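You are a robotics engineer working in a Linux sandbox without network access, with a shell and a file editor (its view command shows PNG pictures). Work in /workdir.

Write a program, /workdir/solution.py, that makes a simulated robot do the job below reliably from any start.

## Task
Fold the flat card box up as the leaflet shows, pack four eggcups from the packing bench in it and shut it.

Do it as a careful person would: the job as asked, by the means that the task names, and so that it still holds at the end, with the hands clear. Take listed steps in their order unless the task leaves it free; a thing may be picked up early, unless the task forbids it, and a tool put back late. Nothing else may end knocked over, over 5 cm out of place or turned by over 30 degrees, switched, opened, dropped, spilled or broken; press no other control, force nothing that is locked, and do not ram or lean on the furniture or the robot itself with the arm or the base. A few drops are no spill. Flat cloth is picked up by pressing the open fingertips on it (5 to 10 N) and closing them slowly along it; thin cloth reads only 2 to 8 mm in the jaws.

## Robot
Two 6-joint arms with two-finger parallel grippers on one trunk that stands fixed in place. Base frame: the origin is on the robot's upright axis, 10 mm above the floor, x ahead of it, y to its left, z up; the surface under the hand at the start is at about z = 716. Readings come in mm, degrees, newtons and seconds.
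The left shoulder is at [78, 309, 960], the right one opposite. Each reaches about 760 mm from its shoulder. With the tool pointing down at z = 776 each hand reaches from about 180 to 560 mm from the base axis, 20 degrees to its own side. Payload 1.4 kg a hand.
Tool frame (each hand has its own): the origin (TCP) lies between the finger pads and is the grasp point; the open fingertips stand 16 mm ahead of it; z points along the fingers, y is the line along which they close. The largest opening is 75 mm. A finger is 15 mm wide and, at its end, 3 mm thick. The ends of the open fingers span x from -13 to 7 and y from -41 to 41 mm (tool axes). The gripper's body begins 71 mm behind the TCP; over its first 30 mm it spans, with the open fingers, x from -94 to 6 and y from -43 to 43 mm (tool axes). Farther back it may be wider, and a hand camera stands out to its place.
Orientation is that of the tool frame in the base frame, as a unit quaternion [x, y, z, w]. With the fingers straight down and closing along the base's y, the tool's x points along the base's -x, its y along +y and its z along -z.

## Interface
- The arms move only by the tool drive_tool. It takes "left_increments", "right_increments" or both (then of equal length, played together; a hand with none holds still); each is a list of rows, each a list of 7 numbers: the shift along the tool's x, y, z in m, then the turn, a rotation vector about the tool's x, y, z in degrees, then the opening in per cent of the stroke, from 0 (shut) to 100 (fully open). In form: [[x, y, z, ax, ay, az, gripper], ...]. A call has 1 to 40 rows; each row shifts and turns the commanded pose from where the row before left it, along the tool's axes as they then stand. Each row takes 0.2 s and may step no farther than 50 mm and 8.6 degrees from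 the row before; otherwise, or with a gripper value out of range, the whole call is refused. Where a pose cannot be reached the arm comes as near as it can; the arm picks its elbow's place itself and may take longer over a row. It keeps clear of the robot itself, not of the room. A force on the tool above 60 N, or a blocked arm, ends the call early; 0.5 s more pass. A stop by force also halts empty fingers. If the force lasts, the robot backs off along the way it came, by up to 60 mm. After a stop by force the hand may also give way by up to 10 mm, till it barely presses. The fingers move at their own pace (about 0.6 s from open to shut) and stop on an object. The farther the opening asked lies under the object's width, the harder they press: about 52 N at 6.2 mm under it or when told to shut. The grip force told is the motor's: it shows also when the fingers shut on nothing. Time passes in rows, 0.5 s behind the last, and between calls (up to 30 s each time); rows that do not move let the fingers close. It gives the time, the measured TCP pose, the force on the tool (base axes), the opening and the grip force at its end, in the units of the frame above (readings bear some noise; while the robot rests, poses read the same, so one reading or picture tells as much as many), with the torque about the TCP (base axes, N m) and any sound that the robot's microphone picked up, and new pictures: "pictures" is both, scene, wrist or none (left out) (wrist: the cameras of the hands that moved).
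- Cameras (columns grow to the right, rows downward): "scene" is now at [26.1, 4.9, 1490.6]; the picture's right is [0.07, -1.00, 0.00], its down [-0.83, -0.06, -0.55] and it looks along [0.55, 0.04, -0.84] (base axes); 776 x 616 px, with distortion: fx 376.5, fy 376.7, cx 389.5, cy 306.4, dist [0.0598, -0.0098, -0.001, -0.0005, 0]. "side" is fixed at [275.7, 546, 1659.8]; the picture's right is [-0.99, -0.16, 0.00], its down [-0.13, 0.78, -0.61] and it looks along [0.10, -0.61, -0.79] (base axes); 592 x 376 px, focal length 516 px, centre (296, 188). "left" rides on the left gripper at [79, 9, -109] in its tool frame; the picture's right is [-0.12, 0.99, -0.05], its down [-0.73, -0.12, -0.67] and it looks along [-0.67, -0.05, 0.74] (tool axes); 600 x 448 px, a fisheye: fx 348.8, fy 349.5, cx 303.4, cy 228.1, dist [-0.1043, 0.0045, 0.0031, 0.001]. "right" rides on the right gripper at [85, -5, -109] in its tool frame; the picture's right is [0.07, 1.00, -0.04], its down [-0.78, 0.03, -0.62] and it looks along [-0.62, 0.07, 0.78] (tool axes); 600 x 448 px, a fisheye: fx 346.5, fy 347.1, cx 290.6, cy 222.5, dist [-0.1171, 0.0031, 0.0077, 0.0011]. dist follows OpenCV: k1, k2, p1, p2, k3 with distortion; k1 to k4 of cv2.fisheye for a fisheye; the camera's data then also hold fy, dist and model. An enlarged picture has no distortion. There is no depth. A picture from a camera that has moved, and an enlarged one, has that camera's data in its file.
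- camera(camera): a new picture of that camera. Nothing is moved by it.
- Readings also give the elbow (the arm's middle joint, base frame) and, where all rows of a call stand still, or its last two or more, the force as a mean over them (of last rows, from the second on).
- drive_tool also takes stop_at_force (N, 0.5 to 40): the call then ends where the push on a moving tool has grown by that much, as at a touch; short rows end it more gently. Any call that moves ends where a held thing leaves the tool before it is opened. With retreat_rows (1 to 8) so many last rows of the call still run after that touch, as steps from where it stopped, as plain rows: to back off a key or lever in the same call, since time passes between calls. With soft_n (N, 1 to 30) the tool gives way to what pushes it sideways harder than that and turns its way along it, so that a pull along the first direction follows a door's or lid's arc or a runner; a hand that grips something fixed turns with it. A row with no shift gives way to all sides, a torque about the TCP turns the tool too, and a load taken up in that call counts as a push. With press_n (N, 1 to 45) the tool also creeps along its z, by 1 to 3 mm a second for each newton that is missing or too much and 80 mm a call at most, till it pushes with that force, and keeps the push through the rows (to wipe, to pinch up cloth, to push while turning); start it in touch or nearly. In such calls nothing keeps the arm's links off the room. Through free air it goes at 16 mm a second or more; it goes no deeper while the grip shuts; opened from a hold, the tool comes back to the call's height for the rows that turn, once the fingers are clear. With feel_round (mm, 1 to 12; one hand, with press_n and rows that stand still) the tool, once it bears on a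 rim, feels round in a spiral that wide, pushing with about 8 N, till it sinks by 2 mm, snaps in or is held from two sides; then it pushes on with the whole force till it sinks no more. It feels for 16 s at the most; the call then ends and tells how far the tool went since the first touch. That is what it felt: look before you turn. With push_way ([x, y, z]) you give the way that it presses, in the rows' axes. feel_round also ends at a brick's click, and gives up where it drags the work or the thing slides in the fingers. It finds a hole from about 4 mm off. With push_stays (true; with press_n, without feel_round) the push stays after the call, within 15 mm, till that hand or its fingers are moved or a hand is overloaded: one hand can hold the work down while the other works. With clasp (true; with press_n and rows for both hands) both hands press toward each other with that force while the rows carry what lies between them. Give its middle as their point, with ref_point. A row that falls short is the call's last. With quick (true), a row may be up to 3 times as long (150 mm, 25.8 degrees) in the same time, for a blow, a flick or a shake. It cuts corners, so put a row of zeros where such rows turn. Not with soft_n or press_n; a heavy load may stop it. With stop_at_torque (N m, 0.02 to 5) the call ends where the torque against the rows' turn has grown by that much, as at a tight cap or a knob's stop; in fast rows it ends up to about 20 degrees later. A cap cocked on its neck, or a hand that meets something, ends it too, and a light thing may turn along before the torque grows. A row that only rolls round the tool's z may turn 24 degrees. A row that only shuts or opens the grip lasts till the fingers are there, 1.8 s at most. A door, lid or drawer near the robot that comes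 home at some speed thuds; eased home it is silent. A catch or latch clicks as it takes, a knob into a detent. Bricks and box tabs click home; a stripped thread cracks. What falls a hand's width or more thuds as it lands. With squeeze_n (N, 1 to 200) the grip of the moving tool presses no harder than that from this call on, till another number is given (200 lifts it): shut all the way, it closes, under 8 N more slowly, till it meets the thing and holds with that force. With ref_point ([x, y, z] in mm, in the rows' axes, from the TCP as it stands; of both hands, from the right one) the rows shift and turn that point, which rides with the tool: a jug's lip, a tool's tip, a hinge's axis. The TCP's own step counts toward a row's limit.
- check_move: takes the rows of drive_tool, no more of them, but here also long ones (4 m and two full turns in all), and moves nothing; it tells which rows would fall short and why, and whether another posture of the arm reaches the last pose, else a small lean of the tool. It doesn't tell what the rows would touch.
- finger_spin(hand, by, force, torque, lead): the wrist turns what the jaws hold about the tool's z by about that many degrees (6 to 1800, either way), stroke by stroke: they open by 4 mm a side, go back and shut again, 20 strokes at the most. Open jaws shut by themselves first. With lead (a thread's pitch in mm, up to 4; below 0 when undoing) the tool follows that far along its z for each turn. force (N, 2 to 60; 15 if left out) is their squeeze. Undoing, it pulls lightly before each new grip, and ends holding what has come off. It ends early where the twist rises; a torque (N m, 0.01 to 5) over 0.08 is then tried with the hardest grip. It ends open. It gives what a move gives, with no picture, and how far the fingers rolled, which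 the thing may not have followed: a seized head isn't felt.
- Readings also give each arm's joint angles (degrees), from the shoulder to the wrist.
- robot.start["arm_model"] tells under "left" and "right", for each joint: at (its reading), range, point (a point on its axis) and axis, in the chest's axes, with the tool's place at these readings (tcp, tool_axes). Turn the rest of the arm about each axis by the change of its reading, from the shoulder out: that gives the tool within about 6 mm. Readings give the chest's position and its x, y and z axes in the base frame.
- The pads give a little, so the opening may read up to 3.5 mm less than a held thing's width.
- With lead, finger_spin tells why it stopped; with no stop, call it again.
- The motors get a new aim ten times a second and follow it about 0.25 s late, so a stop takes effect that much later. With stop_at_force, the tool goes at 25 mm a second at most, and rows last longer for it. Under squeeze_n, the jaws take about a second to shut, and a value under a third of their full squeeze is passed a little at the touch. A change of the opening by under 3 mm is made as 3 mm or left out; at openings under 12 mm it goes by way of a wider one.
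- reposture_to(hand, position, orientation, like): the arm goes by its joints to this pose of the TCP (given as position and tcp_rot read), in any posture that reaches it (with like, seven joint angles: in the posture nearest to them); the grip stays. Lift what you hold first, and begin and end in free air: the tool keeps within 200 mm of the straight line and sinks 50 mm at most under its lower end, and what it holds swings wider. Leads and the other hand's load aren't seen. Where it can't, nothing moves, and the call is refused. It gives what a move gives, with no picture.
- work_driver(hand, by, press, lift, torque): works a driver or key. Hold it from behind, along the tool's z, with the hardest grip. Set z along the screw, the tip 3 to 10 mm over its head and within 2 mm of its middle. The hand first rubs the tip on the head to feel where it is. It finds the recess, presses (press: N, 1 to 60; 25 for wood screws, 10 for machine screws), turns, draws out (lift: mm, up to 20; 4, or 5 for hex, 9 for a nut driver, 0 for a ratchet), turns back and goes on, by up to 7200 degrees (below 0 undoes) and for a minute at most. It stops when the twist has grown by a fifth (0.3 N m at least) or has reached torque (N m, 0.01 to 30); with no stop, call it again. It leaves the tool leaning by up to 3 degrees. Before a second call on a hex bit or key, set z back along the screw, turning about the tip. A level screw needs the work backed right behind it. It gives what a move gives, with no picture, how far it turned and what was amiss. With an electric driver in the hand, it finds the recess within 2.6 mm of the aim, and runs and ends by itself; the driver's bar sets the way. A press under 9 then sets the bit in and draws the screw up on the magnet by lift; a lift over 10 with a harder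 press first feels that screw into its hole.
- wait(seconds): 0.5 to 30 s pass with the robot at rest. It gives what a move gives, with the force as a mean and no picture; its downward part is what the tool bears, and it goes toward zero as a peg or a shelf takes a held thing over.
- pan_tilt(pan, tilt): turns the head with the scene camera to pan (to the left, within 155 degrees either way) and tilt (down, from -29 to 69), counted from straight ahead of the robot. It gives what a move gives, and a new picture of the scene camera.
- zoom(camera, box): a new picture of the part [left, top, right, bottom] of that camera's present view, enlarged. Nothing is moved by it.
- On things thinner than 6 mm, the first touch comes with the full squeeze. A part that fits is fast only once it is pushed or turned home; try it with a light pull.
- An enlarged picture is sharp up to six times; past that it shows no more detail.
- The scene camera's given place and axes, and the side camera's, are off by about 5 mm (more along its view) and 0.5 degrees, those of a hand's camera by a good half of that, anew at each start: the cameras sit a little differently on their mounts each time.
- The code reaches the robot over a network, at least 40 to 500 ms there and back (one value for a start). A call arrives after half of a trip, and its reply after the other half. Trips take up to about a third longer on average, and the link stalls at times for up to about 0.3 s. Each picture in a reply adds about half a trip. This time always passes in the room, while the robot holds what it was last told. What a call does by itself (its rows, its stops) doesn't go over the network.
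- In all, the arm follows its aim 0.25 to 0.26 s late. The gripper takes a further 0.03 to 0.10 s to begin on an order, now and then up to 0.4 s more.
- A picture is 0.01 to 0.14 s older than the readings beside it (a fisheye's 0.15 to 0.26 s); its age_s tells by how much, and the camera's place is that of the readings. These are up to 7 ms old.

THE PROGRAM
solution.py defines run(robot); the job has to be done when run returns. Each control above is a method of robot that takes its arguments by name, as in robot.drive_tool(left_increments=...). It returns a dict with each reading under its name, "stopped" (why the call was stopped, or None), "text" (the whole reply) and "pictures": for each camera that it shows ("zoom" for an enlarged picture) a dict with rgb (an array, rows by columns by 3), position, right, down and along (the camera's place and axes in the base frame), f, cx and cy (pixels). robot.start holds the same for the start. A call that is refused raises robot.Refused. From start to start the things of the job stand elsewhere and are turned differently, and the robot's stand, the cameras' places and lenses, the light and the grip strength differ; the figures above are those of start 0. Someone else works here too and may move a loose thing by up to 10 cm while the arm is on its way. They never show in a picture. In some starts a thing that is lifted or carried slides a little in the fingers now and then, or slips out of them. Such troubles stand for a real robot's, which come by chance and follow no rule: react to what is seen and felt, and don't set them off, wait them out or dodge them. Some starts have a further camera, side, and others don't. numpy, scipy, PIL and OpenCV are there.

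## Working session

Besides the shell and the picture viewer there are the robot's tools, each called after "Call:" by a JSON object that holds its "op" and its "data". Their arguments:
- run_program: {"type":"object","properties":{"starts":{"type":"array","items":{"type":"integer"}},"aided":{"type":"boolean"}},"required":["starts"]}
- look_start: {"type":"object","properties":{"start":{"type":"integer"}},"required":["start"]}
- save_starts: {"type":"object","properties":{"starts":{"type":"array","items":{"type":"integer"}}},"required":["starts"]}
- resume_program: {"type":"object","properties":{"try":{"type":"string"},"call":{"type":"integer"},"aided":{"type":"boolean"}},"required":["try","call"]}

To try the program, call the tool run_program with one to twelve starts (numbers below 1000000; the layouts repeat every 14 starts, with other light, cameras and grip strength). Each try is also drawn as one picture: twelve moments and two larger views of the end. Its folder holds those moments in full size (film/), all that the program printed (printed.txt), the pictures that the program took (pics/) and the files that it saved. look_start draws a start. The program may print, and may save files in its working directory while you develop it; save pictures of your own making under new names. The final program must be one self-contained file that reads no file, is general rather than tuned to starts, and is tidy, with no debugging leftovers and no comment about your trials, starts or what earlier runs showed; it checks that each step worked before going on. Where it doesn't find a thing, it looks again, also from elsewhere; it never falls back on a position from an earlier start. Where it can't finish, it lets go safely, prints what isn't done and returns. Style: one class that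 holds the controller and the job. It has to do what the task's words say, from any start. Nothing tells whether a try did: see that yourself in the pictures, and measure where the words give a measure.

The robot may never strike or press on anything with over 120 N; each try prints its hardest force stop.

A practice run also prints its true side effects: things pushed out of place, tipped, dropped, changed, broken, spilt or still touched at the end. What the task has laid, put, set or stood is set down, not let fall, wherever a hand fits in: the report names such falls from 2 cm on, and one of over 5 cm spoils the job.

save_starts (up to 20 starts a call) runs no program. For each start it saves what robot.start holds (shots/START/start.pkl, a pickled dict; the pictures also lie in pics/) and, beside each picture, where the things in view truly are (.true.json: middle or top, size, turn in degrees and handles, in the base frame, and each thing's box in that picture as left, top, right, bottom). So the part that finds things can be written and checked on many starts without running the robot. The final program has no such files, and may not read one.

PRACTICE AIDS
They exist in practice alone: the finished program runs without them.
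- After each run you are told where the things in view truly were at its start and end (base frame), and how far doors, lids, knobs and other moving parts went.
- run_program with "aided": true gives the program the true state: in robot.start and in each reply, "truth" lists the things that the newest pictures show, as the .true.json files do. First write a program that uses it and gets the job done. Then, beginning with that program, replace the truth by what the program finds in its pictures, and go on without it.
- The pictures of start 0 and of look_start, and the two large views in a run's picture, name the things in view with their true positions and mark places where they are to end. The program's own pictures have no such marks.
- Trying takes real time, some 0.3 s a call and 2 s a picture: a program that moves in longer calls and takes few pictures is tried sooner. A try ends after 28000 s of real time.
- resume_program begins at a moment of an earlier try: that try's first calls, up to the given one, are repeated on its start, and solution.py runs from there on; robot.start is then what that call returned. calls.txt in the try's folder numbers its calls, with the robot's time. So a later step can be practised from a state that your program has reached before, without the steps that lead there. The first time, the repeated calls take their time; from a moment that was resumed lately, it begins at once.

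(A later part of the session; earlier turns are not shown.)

```bash
cd /workdir && ls && wc -l src/* *.py && cat src/a_base.py && cat src/b_kin.py
```

```text
a1.py
a10.py
a11.py
a2.py
a3.py
a4.py
a5.py
a6.py
a7.py
a8.py
a9.py
build.sh
cal4.npy
core.py
dev.py
dry.py
e1.py
e2.py
e3.py
e4.py
e5.py
e6.py
ed.py
flat.py
geo.py
lg.sh
lib0.py
mont.py
o1.py
o2.py
opt.py
pics
runs
shots
show.sh
solution.py
src
start0
tmp
   198 src/a_base.py
   132 src/b_kin.py
    98 src/c_move.py
   208 src/d_see.py
   325 src/e_act.py
    14 src/f_job.py
    25 a1.py
    11 a10.py
    16 a11.py
    25 a2.py
    15 a3.py
     8 a4.py
    19 a5.py
    32 a6.py
    18 a7.py
    11 a8.py
     6 a9.py
   975 core.py
    79 dev.py
    17 dry.py
    24 e1.py
    16 e2.py
    18 e3.py
    26 e4.py
     5 e5.py
    14 e6.py
     2 ed.py
    49 flat.py
    15 geo.py
    75 lib0.py
    15 mont.py
     6 o1.py
    10 o2.py
    52 opt.py
  1085 solution.py
  3644 total
"""Fold a flat mailer box as its leaflet shows, pack four eggcups in it and shut it.

Lengths are in mm, angles in degrees, forces in N.  The box frame has its origin on the bench under the
middle of the box's floor, X across the box (away from the robot), Y toward the front wall and Z up.
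"""
from collections import namedtuple

import cv2
import numpy as np
from scipy.ndimage import map_coordinates
from scipy.spatial.transform import Rotation

EX, EY, EZ = np.eye(3)
HANDS = ("left", "right")
OTHER = {"left": "right", "right": "left"}

# The arms.
JOINTS = [0, 1, 3, 4, 5, 6]                              # the readings that belong to real joints
STIFFNESS = np.radians([80, 80, 80, 10, 10, 10]) * 1000  # N mm per degree
FLEX = np.array([0.03, 0.03, 0.06, 0.45, 0.55, 0.55]) / 1000  # degrees per N mm that the readings don't show
LAG = np.array([0.2, 0.7, 0.45, 0.3, 0.33, 0.3])         # how far friction keeps a joint behind its aim
SLACK = (np.r_[LAG, np.zeros(12)],                       # friction, sag and the aim's offset, with their doubt
         np.diag(np.r_[LAG / 2, LAG / 2, 4, 4, 4, 0.5, 0.5, 0.5] ** 2))
TIP = np.array([0.0, 0.0, 16.0])                         # between the fingertips, in the tool frame
STROKE = 75.0
SAFE = 80.0                                              # the height at which fingertips clear all things
PRESS, SQUEEZE = 32.0, 11.0
MOMENT, KEEP = 145.0, 0.55

# A place on a hand's way: fingertips, tool axes, opening, and the force and torque to be exerted there.
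FREE = np.zeros(6)
Way = namedtuple("Way", "point axes grip force", defaults=(None, FREE))

# The flat blank.  Each panel: parent, a point of its crease, the crease's direction and its outline.
THICK = 3.0
PANELS = {
    "floor": (None, (0, 0), (1, 0), [(-81.5, -86.5), (81.5, -86.5), (81.5, 86.5), (-81.5, 86.5)]),
    "front": ("floor", (0, 86.5), (1, 0), [(-82, 86.5), (82, 86.5), (82, 138), (-82, 138)]),
    "rim": ("front", (0, 138), (1, 0), [(-78.5, 138), (78.5, 138), (78.5, 144.5), (-78.5, 144.5)]),
    "inner": ("rim", (0, 144.5), (1, 0), [(-78.5, 144.5), (78.5, 144.5), (75.3, 191.4), (61, 191.4), (59.5, 194.2),
                                          (29, 194.2), (27.5, 191.4), (-27.5, 191.4), (-29, 194.2),
                                          (-59.5, 194.2), (-61, 191.4), (-75.3, 191.4)]),
    "back": ("floor", (0, -86.5), (-1, 0), [(81, -86.5), (-81, -86.5), (-81, -137), (81, -137)]),
    "lid": ("back", (0, -137), (-1, 0), [(76.7, -137), (-76.7, -137), (-76.7, -299), (76.7, -299)]),
    "flap": ("lid", (0, -299), (-1, 0), [(71, -299), (-71, -299), (-60, -339), (60, -339)]),
}
for _name, _s in (("far", 1), ("near", -1)):
    for _part, _parent, _pivot, _axis, _outline in (
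            ("side", "floor", (81.5, 0), (0, -_s), [(81.5, 83), (81.5, -83), (131.7, -83), (131.7, 83)]),
            ("front ear", _name + " side", (107, 83), (1, 0),
             [(84, 83), (129.7, 83), (129.7, 122), (119.7, 141.4), (84, 141.4)]),
            ("back ear", _name + " side", (107, -83), (-1, 0),
             [(129.7, -83), (84, -83), (84, -141), (119.5, -141), (129.7, -121.5)]),
            ("wing", "lid", (77, -216), (0, -_s), [(77, -143), (77, -290.5), (118.6, -273.7), (118.6, -189),
                                                   (103, -161), (94, -151), (86, -145.5)])):
        PANELS[f"{_name} {_part}"] = (_parent, (_s * _pivot[0], _pivot[1]), _axis,
                                      [(_s * x, y) for x, y in _outline][::_s])
CREASES = list(PANELS)[1:]
SLOTS = [[(s * x, y) for x, y in [(26.5, 76.5), (26.5, 81.2), (62.2, 81.2), (62.2, 76.5)]][::s] for s in (1, -1)]

MAP_ORIGIN = np.array([120.0, -850.0])                   # the corner of the view of the bench from above

# Where each unknown stands in the estimate.
ARM = {"left": np.arange(0, 45), "right": np.arange(45, 90)}
MOUNT = {"left": np.arange(90, 96), "right": np.arange(96, 102), "scene": np.arange(102, 108)}
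BOX = np.arange(108, 112)                                # x, y, the bench's height, the turn
FOLD = {name: 112 + i for i, name in enumerate(CREASES)}
JITTER = 112 + len(CREASES) + np.arange(6)               # what is amiss with one picture's pose alone
UNKNOWNS = JITTER[-1] + 1


def unit(v):
    v = np.asarray(v, float)
    return v / np.maximum(np.linalg.norm(v, axis=-1, keepdims=True), 1e-12)


def skew(v):
    return np.array([[0, -v[2], v[1]], [v[2], 0, -v[0]], [-v[1], v[0], 0]])


def turn(vector):
    """The rotation matrix of a rotation vector."""
    angle = float(np.sqrt(np.dot(vector, vector)))
    if angle < 1e-9:
        return np.eye(3)
    k, t = skew(np.asarray(vector) / angle), np.radians(angle)
    return np.eye(3) + np.sin(t) * k + (1 - np.cos(t)) * k @ k


def turn_vector(matrix):
    return np.degrees(Rotation.from_matrix(matrix).as_rotvec())


def heading(angle):
    return np.array([np.cos(np.radians(angle)), np.sin(np.radians(angle)), 0.0])


def bearing(v):
    return float(np.degrees(np.arctan2(v[1], v[0])))


def down(yaw, lean=0.0, toward=0.0):
    """Tool axes: fingers down with the camera looking along yaw, then leant so that they point toward a bearing."""
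    return turn(lean * heading(toward - 90)) @ turn(yaw * EZ) @ np.diag([-1.0, 1.0, -1.0])


def project(picture, local):
    """The pixels of points that are given in a camera's own axes."""
    x, y, z = np.moveaxis(np.asarray(local, float), -1, 0)
    k = picture.get("dist")
    if picture.get("model") == "fisheye":
        r = np.hypot(x, y) + 1e-9
        t = np.minimum(np.arctan2(r, z), 1.5)
        s = t * (1 + k[0] * t ** 2 + k[1] * t ** 4 + k[2] * t ** 6 + k[3] * t ** 8) / r
        x, y = x * s, y * s
    else:
        x, y = x / np.maximum(z, 1e-3), y / np.maximum(z, 1e-3)
        if k is not None:
            r = np.minimum(x * x + y * y, 3)
            s = 1 + k[0] * r + k[1] * r ** 2 + k[4] * r ** 3
            x, y = (x * s + 2 * k[2] * x * y + k[3] * (r + 2 * x * x),
                    y * s + 2 * k[3] * x * y + k[2] * (r + 2 * y * y))
    return np.stack([picture["f"] * x + picture["cx"], picture.get("fy", picture["f"]) * y + picture["cy"]], -1)


def sample(image, pixels):
    """An image's values at pixels; NaN outside it."""
    at = [pixels[..., 1], pixels[..., 0]]
    if image.ndim == 2:
        return map_coordinates(image, at, order=1, cval=np.nan)
    return np.stack([map_coordinates(image[..., i], at, order=1, cval=np.nan) for i in range(image.shape[2])], -1)


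def branch(name):
    """A panel and all that hang on it."""
    return [name] + [leaf for child in CREASES if PANELS[child][0] == name for leaf in branch(child)]


def chart():
    """A map of the flat blank with two pixels to the mm that holds each panel's number, or -1."""
    image = np.full((1400, 600), -1, np.int32)
    for i, outline in [*enumerate(panel[3] for panel in PANELS.values()), *((-1, slot) for slot in SLOTS)]:
        cv2.fillPoly(image, [np.int32(np.round(2 * np.add(outline, (150, 350))))], i)
    return image


def panel_at(points, image=chart()):
    column, row = np.clip(np.round(2 * (points[..., :2] + (150, 350))), 0, (599, 1399)).astype(int).T
    return image[row, column]


def edge_samples(name):
    """Points along a flat panel's edges, the way out of it at each, and the crease that lies there, or -1."""
    points, outs = [], []
    for outline in [PANELS[name][3]] + (SLOTS if name == "floor" else []):
        corners = np.array([(*p, THICK / 2) for p in outline])
        for a, b in zip(corners, np.roll(corners, -1, 0)):
            length = np.linalg.norm(b - a)
            for t in np.linspace(3, length - 3, int(length / 6)) if length > 8 else []:
                points.append(a + t * unit(b - a))
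                outs.append(np.cross(unit(b - a), EZ))
    points, outs = np.array(points), np.array(outs)
    beyond = panel_at(points + outs)
    return points, outs, np.where(beyond < 0, -1, np.maximum(beyond, list(PANELS).index(name)) - 1)


EDGES = {name: edge_samples(name) for name in PANELS if name != "rim"}


class BoxPacker:
    """The controller of two soft arms, an estimate of arms, cameras and box, and the job itself."""

    def __init__(self, robot):
        self.robot = robot
        self.reply = robot.start
        self.model = {}
        for hand in HANDS:
            m, chest = robot.start["arm_model"][hand], np.array(robot.start["chest position"])
            self.model[hand] = dict(
                at=np.array(m["at"])[JOINTS], range=np.array(m["range"])[JOINTS],
                point=np.array(m["point"])[JOINTS] + chest, axis=unit(np.array(m["axis"])[JOINTS]),
                tcp=np.array(m["tcp"]) + chest, axes=Rotation.from_matrix(np.array(m["tool_axes"]).T).as_matrix())
        spread = np.full(UNKNOWNS, 0.01)
        for hand in HANDS:
            spread[ARM[hand]] = [2.0] * 6 + [0.1, 0.15, 0.8] + [6.0] * 3 + [0.5] * 3 + ([1.0] * 3 + [0.3] * 3) * 5
            spread[MOUNT[hand]] = [3.0] * 3 + [0.3] * 3
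        spread[MOUNT["scene"]] = [5, 5, 10, 0.5, 0.5, 0.5]
        spread[BOX] = [100, 100, 15, 30]
        self.state, self.doubt = np.zeros(UNKNOWNS), np.diag(spread ** 2)
        self.state[BOX[2]] = 724
        self.goal = {hand: self.joints(hand) for hand in HANDS}          # where the joints are meant to be
        self.aim = {hand: self.read_pose(hand) for hand in HANDS}        # the pose that the robot was told
        self.lead = {hand: np.zeros(6) for hand in HANDS}                # which way each joint last turned
        self.slack = {hand: SLACK for hand in HANDS}
        self.force = {hand: FREE for hand in HANDS}
        self.things = []
        self.grip = {hand: min(STROKE, self.reply[hand + "_opening"]) for hand in HANDS}

    # ------------------------------------------------------------------ kinematics

    def chain(self, hand, q, flaws=None):
        """TCP and tool axes, then each joint's point and axis and each link's turn, at joint angles q."""
        m = self.model[hand]
        axes, shift, points, pivots, links = np.eye(3), np.zeros(3), [], [], []
        for i, (point, axis) in enumerate(zip(m["point"], m["axis"])):
            points.append(axes @ point + shift)
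            pivots.append(axes @ axis)
            links.append(axes)
            step = turn(axis * (q[i] - m["at"][i]))
            if flaws is not None:
                shift = shift + axes @ flaws[i, :3]
                step = turn(flaws[i, 3:]) @ step
            shift, axes = shift + axes @ (point - step @ point), axes @ step
        return axes @ m["tcp"] + shift, axes @ m["axes"], np.array(points), np.array(pivots), links

    def weight_torques(self, hand, q):
        """Roughly what the arm's own weight loads its three pitch joints with, in N m."""
        _, axes, points, pivots, _ = self.chain(hand, q)
        centres = np.array([points[1] + points[2], points[2] + points[3], points[3] + points[5],
                            2 * points[5] + 40 * axes[:, 2]]) / 2
        weights, outward = np.array([14.0, 10.0, 8.0, 7.0]), skew(pivots[1]) @ EZ
        return np.array([weights[j:] @ ((centres[j:] - points[j + 1]) @ outward) for j in range(3)]) / 1000

    def true_pose(self, hand, q):
        """Where the TCP truly is at readings q, by the estimate of the arm's errors."""
        errors = self.state[ARM[hand]]
        bent = q + errors[:6]
        bent[1:4] += errors[6:9] * self.weight_torques(hand, q)
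        return self.chain(hand, bent, errors[9:].reshape(6, 6))[:2]

    def error_slopes(self, hand, q, point):
        """How a point that rides on the tool shifts and turns with each of the arm's errors (6 by 45)."""
        _, _, points, pivots, links = self.chain(hand, q)
        joints = np.vstack([np.radians(np.cross(pivots, point - points)).T, pivots.T])
        blocks = [joints, joints[:, 1:4] * self.weight_torques(hand, q)]
        for origin, link in zip(points, links):
            blocks.append(np.block([[link, -np.radians(skew(point - origin)) @ link], [np.zeros((3, 3)), link]]))
        return np.hstack(blocks)

    def solve(self, hand, point, axes, q=None, pose=None):
        """The joint angles that put the fingertips at point with these axes, and the miss that is left."""
        m = self.model[hand]
        pose = pose or self.true_pose
        if q is None:
            way = bearing(point - m["point"][0])
            roll = (way - bearing(np.cross(axes[:, 1], EZ) - axes[:, 0]) + 180) % 360 - 180
            q = np.array([way * m["axis"][0, 2], 45, 90, 40, 90, np.clip(roll, -110, 110) * m["axis"][0, 2]])
        for _ in range(25):
            tcp, now = pose(hand, q)[:2]
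            tip = tcp + now @ TIP
            miss = np.r_[point - tip, 200 * np.radians(turn_vector(axes @ now.T))]
            if np.linalg.norm(miss) < 0.05:
                break
            _, _, points, pivots, _ = self.chain(hand, q)
            slopes = np.vstack([np.cross(pivots, tip - points).T, 200 * pivots.T])
            step = np.degrees(np.linalg.solve(slopes.T @ slopes + 10 * np.eye(6), slopes.T @ miss))
            last, q = q, np.clip(q + step * min(1, 25 / np.abs(step).max()), *m["range"].T)
            q[2] = max(q[2], 20)
            if np.abs(q - last).max() < 0.003:
                break
        return q, float(np.linalg.norm(miss))

    def leeway(self, hand, way):
        """How many degrees the joints keep from their ends and the elbow from straight; below 0 out of reach."""
        q, miss = self.solve(hand, way.point, way.axes)
        return -miss if miss > 1 else min(np.abs(self.model[hand]["range"] - q[:, None]).min(), (q[2] - 20) / 2)

    def read_pose(self, hand):
        return np.array(self.reply[hand + "_position"]), Rotation.from_quat(self.reply[hand + "_tcp_rot"]).as_matrix()

    def joints(self, hand):
        """The joints' readings, made finer by the reading of the tool's pose."""
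        tcp, axes = self.read_pose(hand)
        rough = np.array(self.reply[hand + "_joint angles"])[JOINTS]
        return self.solve(hand, tcp + axes @ TIP, axes, rough, self.chain)[0]

    def posture(self, hand):
        """The joint angles without what the load has added to their readings."""
        return self.joints(hand) - FLEX * STIFFNESS * self.strain(hand)

    def tip(self, hand, q=None):
        """Where the fingertips truly are, and the tool's axes."""
        tcp, axes = self.true_pose(hand, self.posture(hand) if q is None else q)
        return tcp + axes @ TIP, axes

    def levers(self, hand, q):
        tcp, axes, points, pivots, _ = self.chain(hand, q)
        return np.hstack([np.cross(pivots, tcp + axes @ TIP - points), pivots])

    def strain(self, hand):
        """How far each joint is behind what it was told."""
        q, (tcp, axes) = self.joints(hand), self.aim[hand]
        return self.solve(hand, tcp + axes @ TIP, axes, q, self.chain)[0] - q

    def felt(self, hand):
        """The force that the fingertips exert, from how far the soft joints have given way."""
        q, force = self.joints(hand), self.force[hand]
        give = self.levers(hand, q) / STIFFNESS[:, None]
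        more = self.strain(hand) - self.slack_slopes(hand, q) @ self.slack[hand][0] - give @ force
        return force[:3] + np.linalg.lstsq(give[:, :3] / LAG[:, None], more / LAG, rcond=None)[0]

    def balls(self, hand, q, grip, pose=None):
        """Balls (x, y, z, radius) that cover the arm: 24 for fingers and gripper, then camera, wrist and arm."""
        tcp, axes, points, pivots, _ = self.chain(hand, q)
        tcp, axes = pose or (tcp, axes)
        finger = [(0, 1, 10, 6), (-3, 2, -2, 8), (-3, 5, -18, 10), (-22, 5, -18, 10), (-6, 10, -36, 13),
                  (-34, 8, -36, 13), (-8, 12, -58, 16), (-44, 12, -58, 16), (-80, 12, -60, 16)]
        tool = np.array([(x, s * (y + grip / 2), z, r) for s in (1, -1) for x, y, z, r in finger]
                        + [(x, y, -82, 24) for x in (-10, -44, -78) for y in (-27, 27)]
                        + [(87, 0, -120, 24), (50, 0, -122, 12), (25, 0, -122, 12), (0, 0, -122, 12),
                           (-44, 0, -110, 34), (-44, 0, -145, 34), (-44, 0, -178, 34)], float)
        tool[:, :3] = tcp + tool[:, :3] @ axes.T
        neck = tcp + axes @ [-44, 0, -206]
        ahead = pivots[4] * np.sign(pivots[4] @ (points[4] - neck))
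        above = np.cross(unit(points[3] - points[2]), pivots[2])
        arm = [(*neck + 30 * ahead, 36), (*neck + 65 * ahead, 40), (*(points[3] + points[4]) / 2, 36)]
        arm += [(*points[3] + t * (points[2] + 60 * above - points[3]), 43) for t in np.linspace(0, 1, 8)]
        arm += [(*points[2] + t * (points[1] - points[2]), 48) for t in np.linspace(0, 1, 7)]
        return np.vstack([tool, arm])

    @staticmethod
    def gap(first, second):
        return (np.linalg.norm(first[:, None, :3] - second[:, :3], axis=2) - first[:, None, 3] - second[:, 3]).min()

    @staticmethod
    def trunk_gap(balls):
        """How far the hand keeps from the plate that carries the arms."""
        x, _, z, r = balls[:34].T
        return (np.hypot(np.maximum(x - 155, 0), np.maximum(z - 850, 0)) - r).min()
```

```bash
cd /workdir && cat src/c_move.py
```

```text
    # ------------------------------------------------------------------ motion

    def play(self, tracks, **options):
        """Drives the hands along rows of (joint angles, opening, force), leading friction and load by the aim."""
        for hand, other in OTHER.items():
            if other not in tracks and self.force[other][2] < -10:      # a hand that holds braces against the other
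                tracks = {**tracks, other: [(self.goal[other], self.grip[other],
                                             np.r_[-0.6 * force[:2], self.force[other][2:]])
                                            for _, _, force in tracks[hand]]}
        aims = {}
        for hand, track in tracks.items():
            aims[hand] = []
            low, high = self.model[hand]["range"].T
            for q, grip, force in track:
                self.lead[hand] = np.clip(self.lead[hand] + 12 * (q - self.goal[hand]), -1, 1)
                self.goal[hand], self.grip[hand], self.force[hand] = q, grip, force
                told = (q + self.slack_slopes(hand, q) @ self.slack[hand][0]
                        + self.levers(hand, q) @ force * (1 / STIFFNESS + FLEX))
                told = np.clip(told, low + 3, high - 3)
                told[2] = max(told[2], 24)
                aims[hand].append((*self.chain(hand, told)[:2], grip))
        rows = {hand: [] for hand in aims}
        for step in zip(*aims.values()):
            moves = [(tcp - self.aim[hand][0], turn_vector(self.aim[hand][1].T @ axes))
                     for hand, (tcp, axes, _) in zip(aims, step)]
            parts = 1 + int(max(max(np.linalg.norm(shift) / 49, np.linalg.norm(spin) / 8.5) for shift, spin in moves))
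            for hand, (tcp, axes, grip), (shift, spin) in zip(aims, step, moves):
                for i in range(parts):
                    along = (self.aim[hand][1] @ turn(spin * i / parts)).T @ shift / parts / 1000
                    rows[hand].append([float(v) for v in (*along, *spin / parts, 100 * grip / STROKE)])
                self.aim[hand] = (tcp, axes)
        for first in range(0, len(next(iter(rows.values()))), 40):
            self.call("drive_tool", **{hand + "_increments": r[first:first + 40] for hand, r in rows.items()},
                      **options)
            trouble = self.reply["stopped"] or next((key for key in self.reply if "out of reach" in key), None)
            if trouble:
                for hand in tracks:
                    self.aim[hand], self.goal[hand] = self.read_pose(hand), self.joints(hand)
                    self.slack[hand], self.force[hand] = SLACK, FREE
                if "held thing" in trouble:
                    return
                raise RuntimeError(f"a move was cut short: {trouble}")

    def call(self, control, **arguments):
        reply = getattr(self.robot, control)(**arguments)
        if "left_position" in reply:
            self.reply = reply
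        return reply

    def move(self, ways, pace=20.0, **options):
        """Takes the hands through their lists of ways in straight lines, in step, by pace mm a row."""
        tracks = {hand: [] for hand in ways}
        last = {hand: Way(*self.tip(hand, self.goal[hand]), self.grip[hand], self.force[hand]) for hand in ways}
        for k in range(max(len(w) for w in ways.values())):
            ahead = {hand: w[min(k, len(w) - 1)] for hand, w in ways.items()}
            spins = {hand: turn_vector(last[hand].axes.T @ way.axes) for hand, way in ahead.items()}
            parts = 1 + int(max(max(np.linalg.norm(way.point - last[hand].point) / pace,
                                    np.linalg.norm(spins[hand]) / min(7.0, pace)) for hand, way in ahead.items()))
            for hand, way in ahead.items():
                old, q = last[hand], tracks[hand][-1][0] if tracks[hand] else self.goal[hand]
                way = way._replace(grip=old.grip if way.grip is None else way.grip)
                for t in np.arange(1, parts + 1) / parts:
                    q, miss = self.solve(hand, old.point + t * (way.point - old.point),
                                         old.axes @ turn(t * spins[hand]), q)
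                    if miss > 3:
                        raise RuntimeError(f"the {hand} hand cannot reach {way.point.round()}")
                    tracks[hand].append((q, way.grip, old.force + t * (way.force - old.force)))
                last[hand] = way
        self.play(tracks, **options)

    def swing(self, ways, **options):
        """Takes the hands through free air by their joints."""
        ends = {}
        for hand, way in ways.items():
            ends[hand], miss = self.solve(hand, way.point, way.axes)
            if miss > 3:
                raise RuntimeError(f"the {hand} hand cannot reach {way.point.round()}")
        parts = 2 + int(max(np.abs((q - self.goal[hand]) / [4, 4, 5, 6, 6, 7]).max() for hand, q in ends.items()))
        self.play({hand: [(self.goal[hand] + t * (q - self.goal[hand]),
                           self.grip[hand] if ways[hand].grip is None else ways[hand].grip, FREE)
                          for t in np.arange(1, parts + 1) / parts] for hand, q in ends.items()}, **options)
        for hand in ways:
            self.gauge_slack(hand)

    def slack_slopes(self, hand, q):
        """How the joints' shortfall in free air grows with their friction, their sag and the aim's offset."""
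        _, _, points, pivots, _ = self.chain(hand, q)
        twists = np.vstack([np.radians(np.cross(pivots, (400, 0, 760) - points)).T, pivots.T])
        return np.hstack([np.diag(self.lead[hand]), np.eye(6), np.linalg.inv(twists)])

    def gauge_slack(self, hand):
        """Learns from the shortfall that a move through free air has left."""
        q, (slack, doubt) = self.goal[hand], self.slack[hand]
        slopes, scatter = self.slack_slopes(hand, q), np.linalg.inv(self.levers(hand, q).T) * np.repeat((30, 0.15), 3)
        gain = doubt @ slopes.T @ np.linalg.inv(slopes @ doubt @ slopes.T + scatter @ scatter.T + 0.02 * np.eye(6))
        self.slack[hand] = (slack + gain @ (self.strain(hand) - slopes @ slack),
                            doubt - gain @ slopes @ doubt + SLACK[1] / 400)
```

```bash
cd /workdir && cat src/e_act.py
```

```text
    # ------------------------------------------------------------------ ways of the hands

    def way(self, point, axes, grip=None, force=(0, 0, 0), at=(0, 0, 0)):
        """A way that is given in the box frame; the force acts at an offset from the fingertips' middle."""
        box = turn(self.state[BOX[3]] * EZ)
        return Way(self.spot(*point), box @ axes, grip, np.r_[box @ force, box @ np.cross(at, force)])

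    def local(self, point):
        return turn(-self.state[BOX[3]] * EZ) @ (point - self.state[BOX[:3]])

    def obstacles(self):
        """Small balls that cover the box, and larger ones for the things about it."""
        balls = list(self.things)
        for name, (axes, shift) in self.frames().items():
            corners = np.array([(*p, THICK / 2) for p in PANELS[name][3]]) @ axes.T + shift
            for a, b in zip(corners, np.roll(corners, 1, 0)):
                balls += [(*p, THICK / 2) for p in np.linspace(a, b, 2 + int(np.linalg.norm(b - a) / 12))]
        return np.array(balls)

    def margin(self, hand, ways, obstacles, least=-np.inf):
        """The least room that an arm has at these ways, in its joints and from all that is about it."""
        other = self.balls(OTHER[hand], self.goal[OTHER[hand]], self.grip[OTHER[hand]])
        q, room = None, np.inf
        for way in ways:
            q, miss = self.solve(hand, way.point, way.axes, q, self.chain)
            if miss > 1:
                return -50 - miss
            balls = self.balls(hand, q, self.grip[hand] if way.grip is None else way.grip)
            body = np.delete(balls, [0, 1, 2, 9, 10, 11], 0)
            rooms = np.array([1.2 * np.abs(self.model[hand]["range"] - q[:, None]).min() - 6, 0.6 * (q[2] - 25),
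                              (body[:, 2] - body[:, 3]).min() - self.state[BOX[2]] + 4, self.gap(body, obstacles) + 6,
                              self.trunk_gap(balls) / 2 - 3, self.gap(balls, other) / 2 - 3])
            self.rooms = np.minimum(rooms, self.rooms if room < np.inf else rooms)  # DEV
            room = min(room, -4 * np.log(np.exp(-rooms / 4).sum()))
            if room <= least:
                break
        return room

    def choose(self, hand, options, ways, ample=15):
        """The first option whose ways leave the arm ample room, or else the one that leaves it the most."""
        obstacles, best, most = self.obstacles(), None, -np.inf
        for option in options:
            room = self.margin(hand, ways(option), obstacles, most)
            if room > most:
                best, most = option, room
            if room > ample:
                break
        return best

    @staticmethod
    def pointings(hand, *pushes):
        """Tool axes for a shut hand that comes from its own side; first those whose fingers overhang least."""
        side = -1 if hand == "left" else 1
        edges = np.array([(x, y, -1) for x in (0, -0.89) for y in (-0.19, 0.19)])

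        def overhang(axes):
            rising = edges @ axes.T
            return max(0, *(np.max(rising @ heading(push) / rising[:, 2]) for push in pushes))

        return sorted((down(side * toward + yaw, lean, side * toward) for lean in (25, 35, 15)
                       for toward in range(15, 121, 15) for yaw in (0, -25, 25, -50, 50, -75, 75)), key=overhang)

    def here(self, hand):
        return Way(*self.tip(hand, self.goal[hand]), self.grip[hand], self.force[hand])

    def above(self, way, height=SAFE):
        return way._replace(point=np.r_[way.point[:2], max(way.point[2], self.state[BOX[2]] + height)], force=FREE)

    def rise(self, hand, height=SAFE):
        way = self.here(hand)
        self.move({hand: [way._replace(force=way.force / 2), way._replace(force=FREE), self.above(way, height)]})

    def visit(self, hand, way, height=SAFE):
        """Takes a hand up, over and down to a way."""
        if self.here(hand).point[2] < self.state[BOX[2]] + height - 5:
            self.rise(hand, height)
        self.swing({hand: self.above(way, height)})
        self.move({hand: [way]})

    def retire(self, hand):
        """Takes a hand out of the other's way and out of the head's view."""
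        side = 1 if hand == "left" else -1
        self.rise(hand)
        self.swing({hand: Way(np.array([200, side * 560, self.state[BOX[2]] + 230]), down(side * 60))})

    def hold(self, hand, x, y, force=24):
        """Pins the card to the bench with shut fingers."""
        side = -1 if hand == "left" else 1
        axes = down(side * -5, 35, side * 70)
        self.visit(hand, self.way((x, y, 15), axes, 0))
        force = min(force, 22 / np.abs(self.levers(hand, self.goal[hand])[:, 2] / STIFFNESS).max())
        self.move({hand: [self.way((x, y, THICK + 3), axes, 0, (0, 0, -share * force))
                          for share in (0, 0.2, 0.5, 1)]}, 6)

    # ------------------------------------------------------------------ creases

    def finger(self, point, axes, grip, side, force=(0, 0, 0)):
        """The way that puts the lowest corner of the pad on a side at a point of the box frame."""
        at = axes[:, 1] * np.sign(axes[:, 1] @ side) * grip / 2 - axes[:, 0] * np.clip(60 * axes[2, 0], -7, 6)
        return self.way(point - at, axes, grip, force, at)

    def stance(self, hand, crease, out, width, roll):
        """Tool axes with the pads along a crease that lies on the bench, and the place on it to work at."""
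        def placed(option):
            flip, tilt, along = option
            axes = turn(roll * heading(out + 90)) @ down(out + 90 * flip, tilt, out + 90 * flip)
            return axes, np.r_[crease, 0] + along * heading(out + 90 * flip)

        def ways(option):
            axes, foot = placed(option)
            return [self.finger(foot + u * heading(out) + z * EZ, axes, 60, heading(out))
                    for u, z in ((width + 8, 0), (width + 8, SAFE), (-0.7 * width, 15))]

        return placed(self.choose(hand, [(f, t, a) for t in (20, 30, 10, 40) for f in (1, -1)
                                         for a in (0, -20, -40, 20)], ways, 8))

    def prise(self, hand, crease, out, width, top=52):
        """Pinches a flat panel's edge against a finger that stands behind its crease, and rolls it up."""
        def jaws(option, angle, grip, press=0.0, share=0.85, off=0.0, lift=0.0):
            flip, tilt, along = option
            span = width + 11 if off == 0 else grip
            outer = (width * heading(angle)[0] + off) * heading(out) + width * heading(angle)[1] * EZ
            inner = (width + off - span) * heading(out) + THICK * EZ
            axes = (turn(np.degrees(np.arcsin(unit(outer - inner)[2])) * heading(out - 90))
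                    @ down(out + 90 * flip, tilt, out + 90 * flip))
            foot = np.r_[crease, lift + 7 * np.sin(np.radians(tilt))] + along * heading(out + 90)
            return self.way(foot + (inner + outer) / 2, axes, grip, -press * EZ, share * (inner - outer) / 2)

        option = self.choose(hand, [(f, t, a) for t in (0, 5, 10) for f in (1, -1) for a in (0, -20, 20)],
                             lambda o: [jaws(o, 0, STROKE, off=8, lift=15), jaws(o, top, STROKE)], -1)
        snug, wide = width + 11, min(STROKE, width + 28)
        self.visit(hand, jaws(option, 25, wide, off=8, lift=40))
        self.move({hand: [jaws(option, 0, wide, off=8, lift=10)]})
        self.move({hand: [jaws(option, -1, wide, press, 0, off=8) for press in (0, 3, 5)]
                   + [jaws(option, -1, snug, 5, 0)] * 3}, 5)
        self.move({hand: [jaws(option, -1, snug, k * PRESS, 0.85 * k) for k in (0.4, 0.7, 1)]}, 5)
        self.move({hand: [jaws(option, -1, 0, PRESS)] * 4}, 5, squeeze_n=SQUEEZE)
        self.pad("pinch", hand, crease, out)
        for A in ((0, 2, 4, 7, 10, 13, 16, 20), range(24, top + 1, 4)):
            self.move({hand: [jaws(option, a, 0, PRESS) for a in A]})
            self.pad("a %d" % A[-1], hand, crease, out)
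        self.move({hand: [jaws(option, a, 0, PRESS) for a in np.arange(top, 0.5 * top, -6)]})
        self.move({hand: [jaws(option, 0.5 * top, wide, press) for press in (PRESS / 2, 0, 0)]
                   + [jaws(option, 0.5 * top, wide, off=8, lift=z) for z in (5, 40)]}, squeeze_n=200)
        self.pad("off", hand, crease, out)

    def bend(self, hand, crease, out, width, start, top, press=0.0, dwell=0):
        """Pushes a panel that stands at start over to top and lets it come back slowly."""
        axes, foot = self.stance(hand, crease, out, width, 0)
        reach = width - 12

        def pad(angle, torque=0.0, off=0.0, press=0.0):
            c, s = heading(angle)[:2]
            if angle <= 90:
                u, z, force = width * c + THICK / 2, max(4, width * s - 12), np.array([-1, 0]) / (width * max(s, 0.6))
            else:
                u, z, force = reach * c + THICK / 2 * s, reach * s + THICK / 2 * (1 - c), np.array([-s, c]) / reach
            return self.finger(foot + (u + off) * heading(out) + z * EZ, axes, 50, heading(out),
                               (torque * force[0] - 0.6 * s * press) * heading(out) + (torque * force[1] - press) * EZ)

        self.visit(hand, pad(start, off=9))
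        torque = MOMENT
        self.move({hand: [pad(a, torque * min(1, (a - start) / 30)) for a in np.linspace(start, 105, 13)]}, 8)
        for _ in range(3):
            self.pad("torque %.0f" % torque, hand, crease, out)
            behind = (self.local(self.tip(hand)[0]) - self.local(pad(105).point)) @ heading(out)
            if behind < 4:
                break
            torque += 0.12 * behind * reach
            self.move({hand: [pad(105, torque)] * 2})
        self.move({hand: [pad(a, torque) for a in np.arange(110, top, 6)]
                   + [pad(top, torque, press=k * press) for k in (0, 0.5, 1)]}, 8)
        if dwell:
            self.call("wait", seconds=dwell)
        self.pad("bent", hand, crease, out)
        self.move({hand: [pad(top * (KEEP + k * (1 - KEEP)), torque * max(k, 0)) for k in np.arange(1, -0.25, -0.1)]}, 8)
        self.pad("off", hand, crease, out)
        self.rise(hand)

    def tuck(self, hand, across, along, top=157):
        """One finger takes an ear round its crease, low down at first; then the other backs the side from outside."""
        start = self.state[FOLD[("far" if across > 0 else "near") + (" front ear" if along > 0 else " back ear")]]
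        out, ahead = across * EX, along * EY
        crease = 80 * out + 83 * ahead

        def jaws(tilt, angle, push=0.0, off=0.0):
            c, s = heading(angle)[:2]
            low = np.interp(angle, (-30, 5, 40, 70), (0, 1, 1, 0))
            inner = 4 - 40 * s + 5 * c + off
            grip = max(0, np.interp(angle, (110, top), (22, 1)) - inner) * np.interp(angle, (45, 70), (0, 1))
            axes = down((28 * low * across - 90) * along, tilt, -90 * along)
            point = crease + inner * out + (40 * c + 5 * s + 15 - 7 * low) * ahead + (20 - 11 * low) * EZ
            return self.finger(point, axes, grip, -out, -push * (c * out + s * ahead) * np.interp(angle, (130, top), (1, 0)))

        tilt = self.choose(hand, (40, 33, 47),
                           lambda t: [self.above(jaws(t, start, off=20)), jaws(t, 5), jaws(t, 40), jaws(t, top)], 6)
        self.visit(hand, jaws(tilt, start, off=20))
        self.move({hand: [jaws(tilt, a, 0.7) for a in np.linspace(start, 30, 8)]}, 10)
        self.pad('30', hand, crease[:2], 90 - 90 * across, -1)
        self.move({hand: [jaws(tilt, a, 1) for a in np.linspace(38, top, 16)]}, 10)
        self.call("wait", seconds=4)
        self.pad("top", hand, crease[:2], 90 - 90 * across, -1)
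        self.move({hand: [jaws(tilt, a, (a - 80) / (top - 80)) for a in np.linspace(top, 75, 9)]}, 10)
        self.pad("off", hand, crease[:2], 90 - 90 * across, -1)
        self.rise(hand)

    def card(self, name, point, **folds):
        """Where a point of the flat blank would be in the box frame with these folds, and its panel's axes."""
        state = self.state.copy()
        state[BOX], state[[FOLD[crease] for crease in folds]] = 0, list(folds.values())
        axes, shift = self.frames(state)[name]
        return axes @ point + shift, axes

    def hem(self, front, roll):
        """The outside of the front wall and the inner wall: the ridge between them, and the axes of each."""
        rim = np.interp(roll, (20, 50, 140, 180), (2, 12, 18, 85))
        ridge, inner = self.card("inner", (0, 144.5, 0), front=front, rim=rim, inner=roll - rim)
        return ridge, turn(front * EX), inner

    def raise_front(self, hand):
        """Shut fingers wedge under the inner wall's edge and push the front wall upright."""
        def wedge(tilt, front, share=1.0, off=0.0):
            ridge, _, inner = self.hem(front, 8 + 32 * share)
            return self.finger(ridge + 34 * inner[:, 1] + off * EY, turn(-35 * EX) @ down(0, tilt, 0), 0, -EY,
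                               share * MOMENT / 90 * unit([0, -1, 0.9 - front / 70]))

        tilt = self.choose(hand, (10, 20, 30), lambda t: [wedge(t, 0), wedge(t, 85)], 6)
        self.visit(hand, wedge(tilt, 0, 0, 25))
        self.move({hand: [wedge(tilt, front, min(1, front / 10)) for front in range(0, 86, 5)]}, 8)
        self.call("wait", seconds=6)
        self.pad("up", hand, (0, 86.5), 90, -1)
        self.move({hand: [wedge(tilt, 35 + 50 * k, k) for k in np.linspace(1, 0, 8)]}, 10)
        self.pad("off", hand, (0, 86.5), 90, -1)

    def crease_hem(self, hand):
        """The jaws take the inner wall by its faces and break its crease."""
        def jaws(tilt, front, roll, grip, torques=(0, 0), depth=22):
            ridge, _, inner = self.hem(front, roll)
            force = np.cross(EX, ridge - 86.5 * EY) * MOMENT * (torques[0] - torques[1]) / 58 ** 2
            way = self.way(ridge + inner @ [0, depth, THICK / 2], turn((front + roll - 90) * EX) @ down(0, tilt, 0),
                           grip, force, -depth * inner[:, 1])
            return way._replace(force=way.force + np.r_[0, 0, 0, MOMENT * torques[1] * heading(self.state[BOX[3]])])

        tilt = self.choose(hand, (10, 20, 30), lambda t: [jaws(t, 47, 20, 70), jaws(t, 26, 96, 0)], 6)
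        self.visit(hand, jaws(tilt, 47, 20, 70, depth=65), 130)
        self.move({hand: [jaws(tilt, 47, 20, 70)] + [jaws(tilt, 47, 20, 0)] * 4}, 10)
        self.pad("pinch", hand, (0, 86.5), 90, -1)
        self.move({hand: [jaws(tilt, 38, 55, 0, (0, 0.7)), jaws(tilt, 26, 96, 0, (-0.2, 0.6))]}, 6)
        self.call("wait", seconds=5)
        self.pad("broken", hand, (0, 86.5), 90, -1)
        self.move({hand: [jaws(tilt, 45, 55, 0), jaws(tilt, 64, 44, 0, (0.3, -0.1))]}, 6)
        self.pad("up", hand, (0, 86.5), 90, -1)
        self.move({hand: [jaws(tilt, 45, 55, 0)] + [jaws(tilt, 45, 55, 60)] * 3 + [jaws(tilt, 45, 55, 60, depth=70)]}, 8)
        self.pad("off", hand, (0, 86.5), 90, -1)

    def roll_hem(self, hand):
        """One finger backs the front wall, the other rolls the inner wall over the ears; then the jaws pinch both."""
        stages = np.array([(44, 74, 60, 12), (62, 85, 54, 0), (72, 95, 38, 0), (72, 112, 24, 0), (76, 140, 8, 0),
                           (88, 162, 0, 0)])  # the front wall's angle, the roll, the hand's lean, the outer finger's gap

        def jaws(tilt, stage, off=0.0):
            front, roll, lean, gap = (np.interp(stage, range(len(stages)), v) for v in stages.T)
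            ridge, wall, inner = self.hem(front, roll)
            point, across = ridge + 33 * inner[:, 1], turn(-lean * EX) @ EY
            force = np.interp(roll, (60, 115), (0, 0.7)) * MOMENT / 33 * inner[:, 2]
            force += max(0, MOMENT * (front - 45) / 43 - np.cross(point - 86.5 * EY, force)[0]) / 46 * wall[:, 2]
            grip = ((wall @ [0, 53, -THICK / 2] + (0, 86.5, THICK / 2) - point)
                    @ (across if front + lean < 90 else wall[:, 2] / (wall[:, 2] @ across)))
            return self.finger(point + off * EY, turn(-lean * EX) @ down(0, tilt, 0), grip + gap, -EY, force * (off == 0))

        tilt = self.choose(hand, (10, 20, 30), lambda t: [jaws(t, 0, 45), jaws(t, 2), jaws(t, 5)], 6)
        self.visit(hand, jaws(tilt, 0, 45), 130)
        self.move({hand: [jaws(tilt, 0, 1)]}, 8)
        self.pad("s 0", hand, (0, 86.5), 90, -1)
        for first in range(5):
            self.move({hand: [jaws(tilt, first + k) for k in np.arange(1, 7) / 6]}, 8)
            self.pad("s %d" % (first + 1), hand, (0, 86.5), 90, -1)
        self.shoot("right")
        pinch = self.way((0, 83.5, 24), down(0, tilt, 0), 0)
        self.move({hand: [pinch] * 5})
        self.pad("shut", hand, (0, 86.5), 90, -1)
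        self.move({hand: [pinch._replace(grip=30)] * 3})
        self.pad("open", hand, (0, 86.5), 90, -1)

    # ------------------------------------------------------------------ carrying

    def drag(self, hand, grasp, place):
        """Presses two fingertips on the card at grasp and slides the box to place (x, y, turn)."""
        start = self.state[BOX].copy()
        end = np.array([*place[:2], start[2], place[2]])

        def fingers(axes, share, press=0.0, lift=0.0):
            self.state[BOX] = start + share * (end - start)
            way = self.way((*grasp, THICK + 7 * abs(axes[2, 0]) + lift), axes, STROKE, (0, 0, -press))
            self.state[BOX] = start
            return way

        axes = self.choose(hand, [down(yaw, lean, yaw) for yaw in range(-90, 91, 15) for lean in (0, 10, 20, 30)],
                           lambda a: [self.above(fingers(a, 0)), fingers(a, 0), fingers(a, 1)])
        self.visit(hand, fingers(axes, 0, lift=12))
        pull = np.r_[2.5 * unit(fingers(axes, 1).point - fingers(axes, 0).point), 0, 0, 0]
        self.move({hand: [fingers(axes, 0, press) for press in (0, 5, 10, 10)]}, 6)
        ways = [fingers(axes, share, 10) for share in (0.1, 1)]
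        self.move({hand: [way._replace(force=way.force + pull) for way in ways] + [ways[1]]}, 10)
        self.rise(hand)
        self.state[BOX] = end

    def carry(self, hand, cup, place):
        """Takes the eggcup that stands at cup and sets it down at place."""
        base = self.model[hand]["point"][0]

        def jaws(option, foot, grip):
            yaw = bearing(foot - base) + option[0]
            return Way(foot + 10 * EZ + 4 * heading(yaw), down(yaw, option[1], yaw), grip)

        option = self.choose(hand, [(yaw, lean) for yaw in range(-60, 61, 20) for lean in (0, 10, 20, 30, 38)],
                             lambda o: [w for foot in (cup, place)
                                        for w in (jaws(o, foot, STROKE), self.above(jaws(o, foot, STROKE)))])
        self.visit(hand, jaws(option, cup, STROKE))
        self.move({hand: [jaws(option, cup, 0)] * 3}, squeeze_n=15)
        self.visit(hand, jaws(option, place + 10 * EZ, 0))
        self.move({hand: [jaws(option, place - 2 * EZ, 0)]}, 4)
        self.move({hand: [jaws(option, place - 2 * EZ, STROKE)] * 2}, squeeze_n=200)
        self.rise(hand)
```

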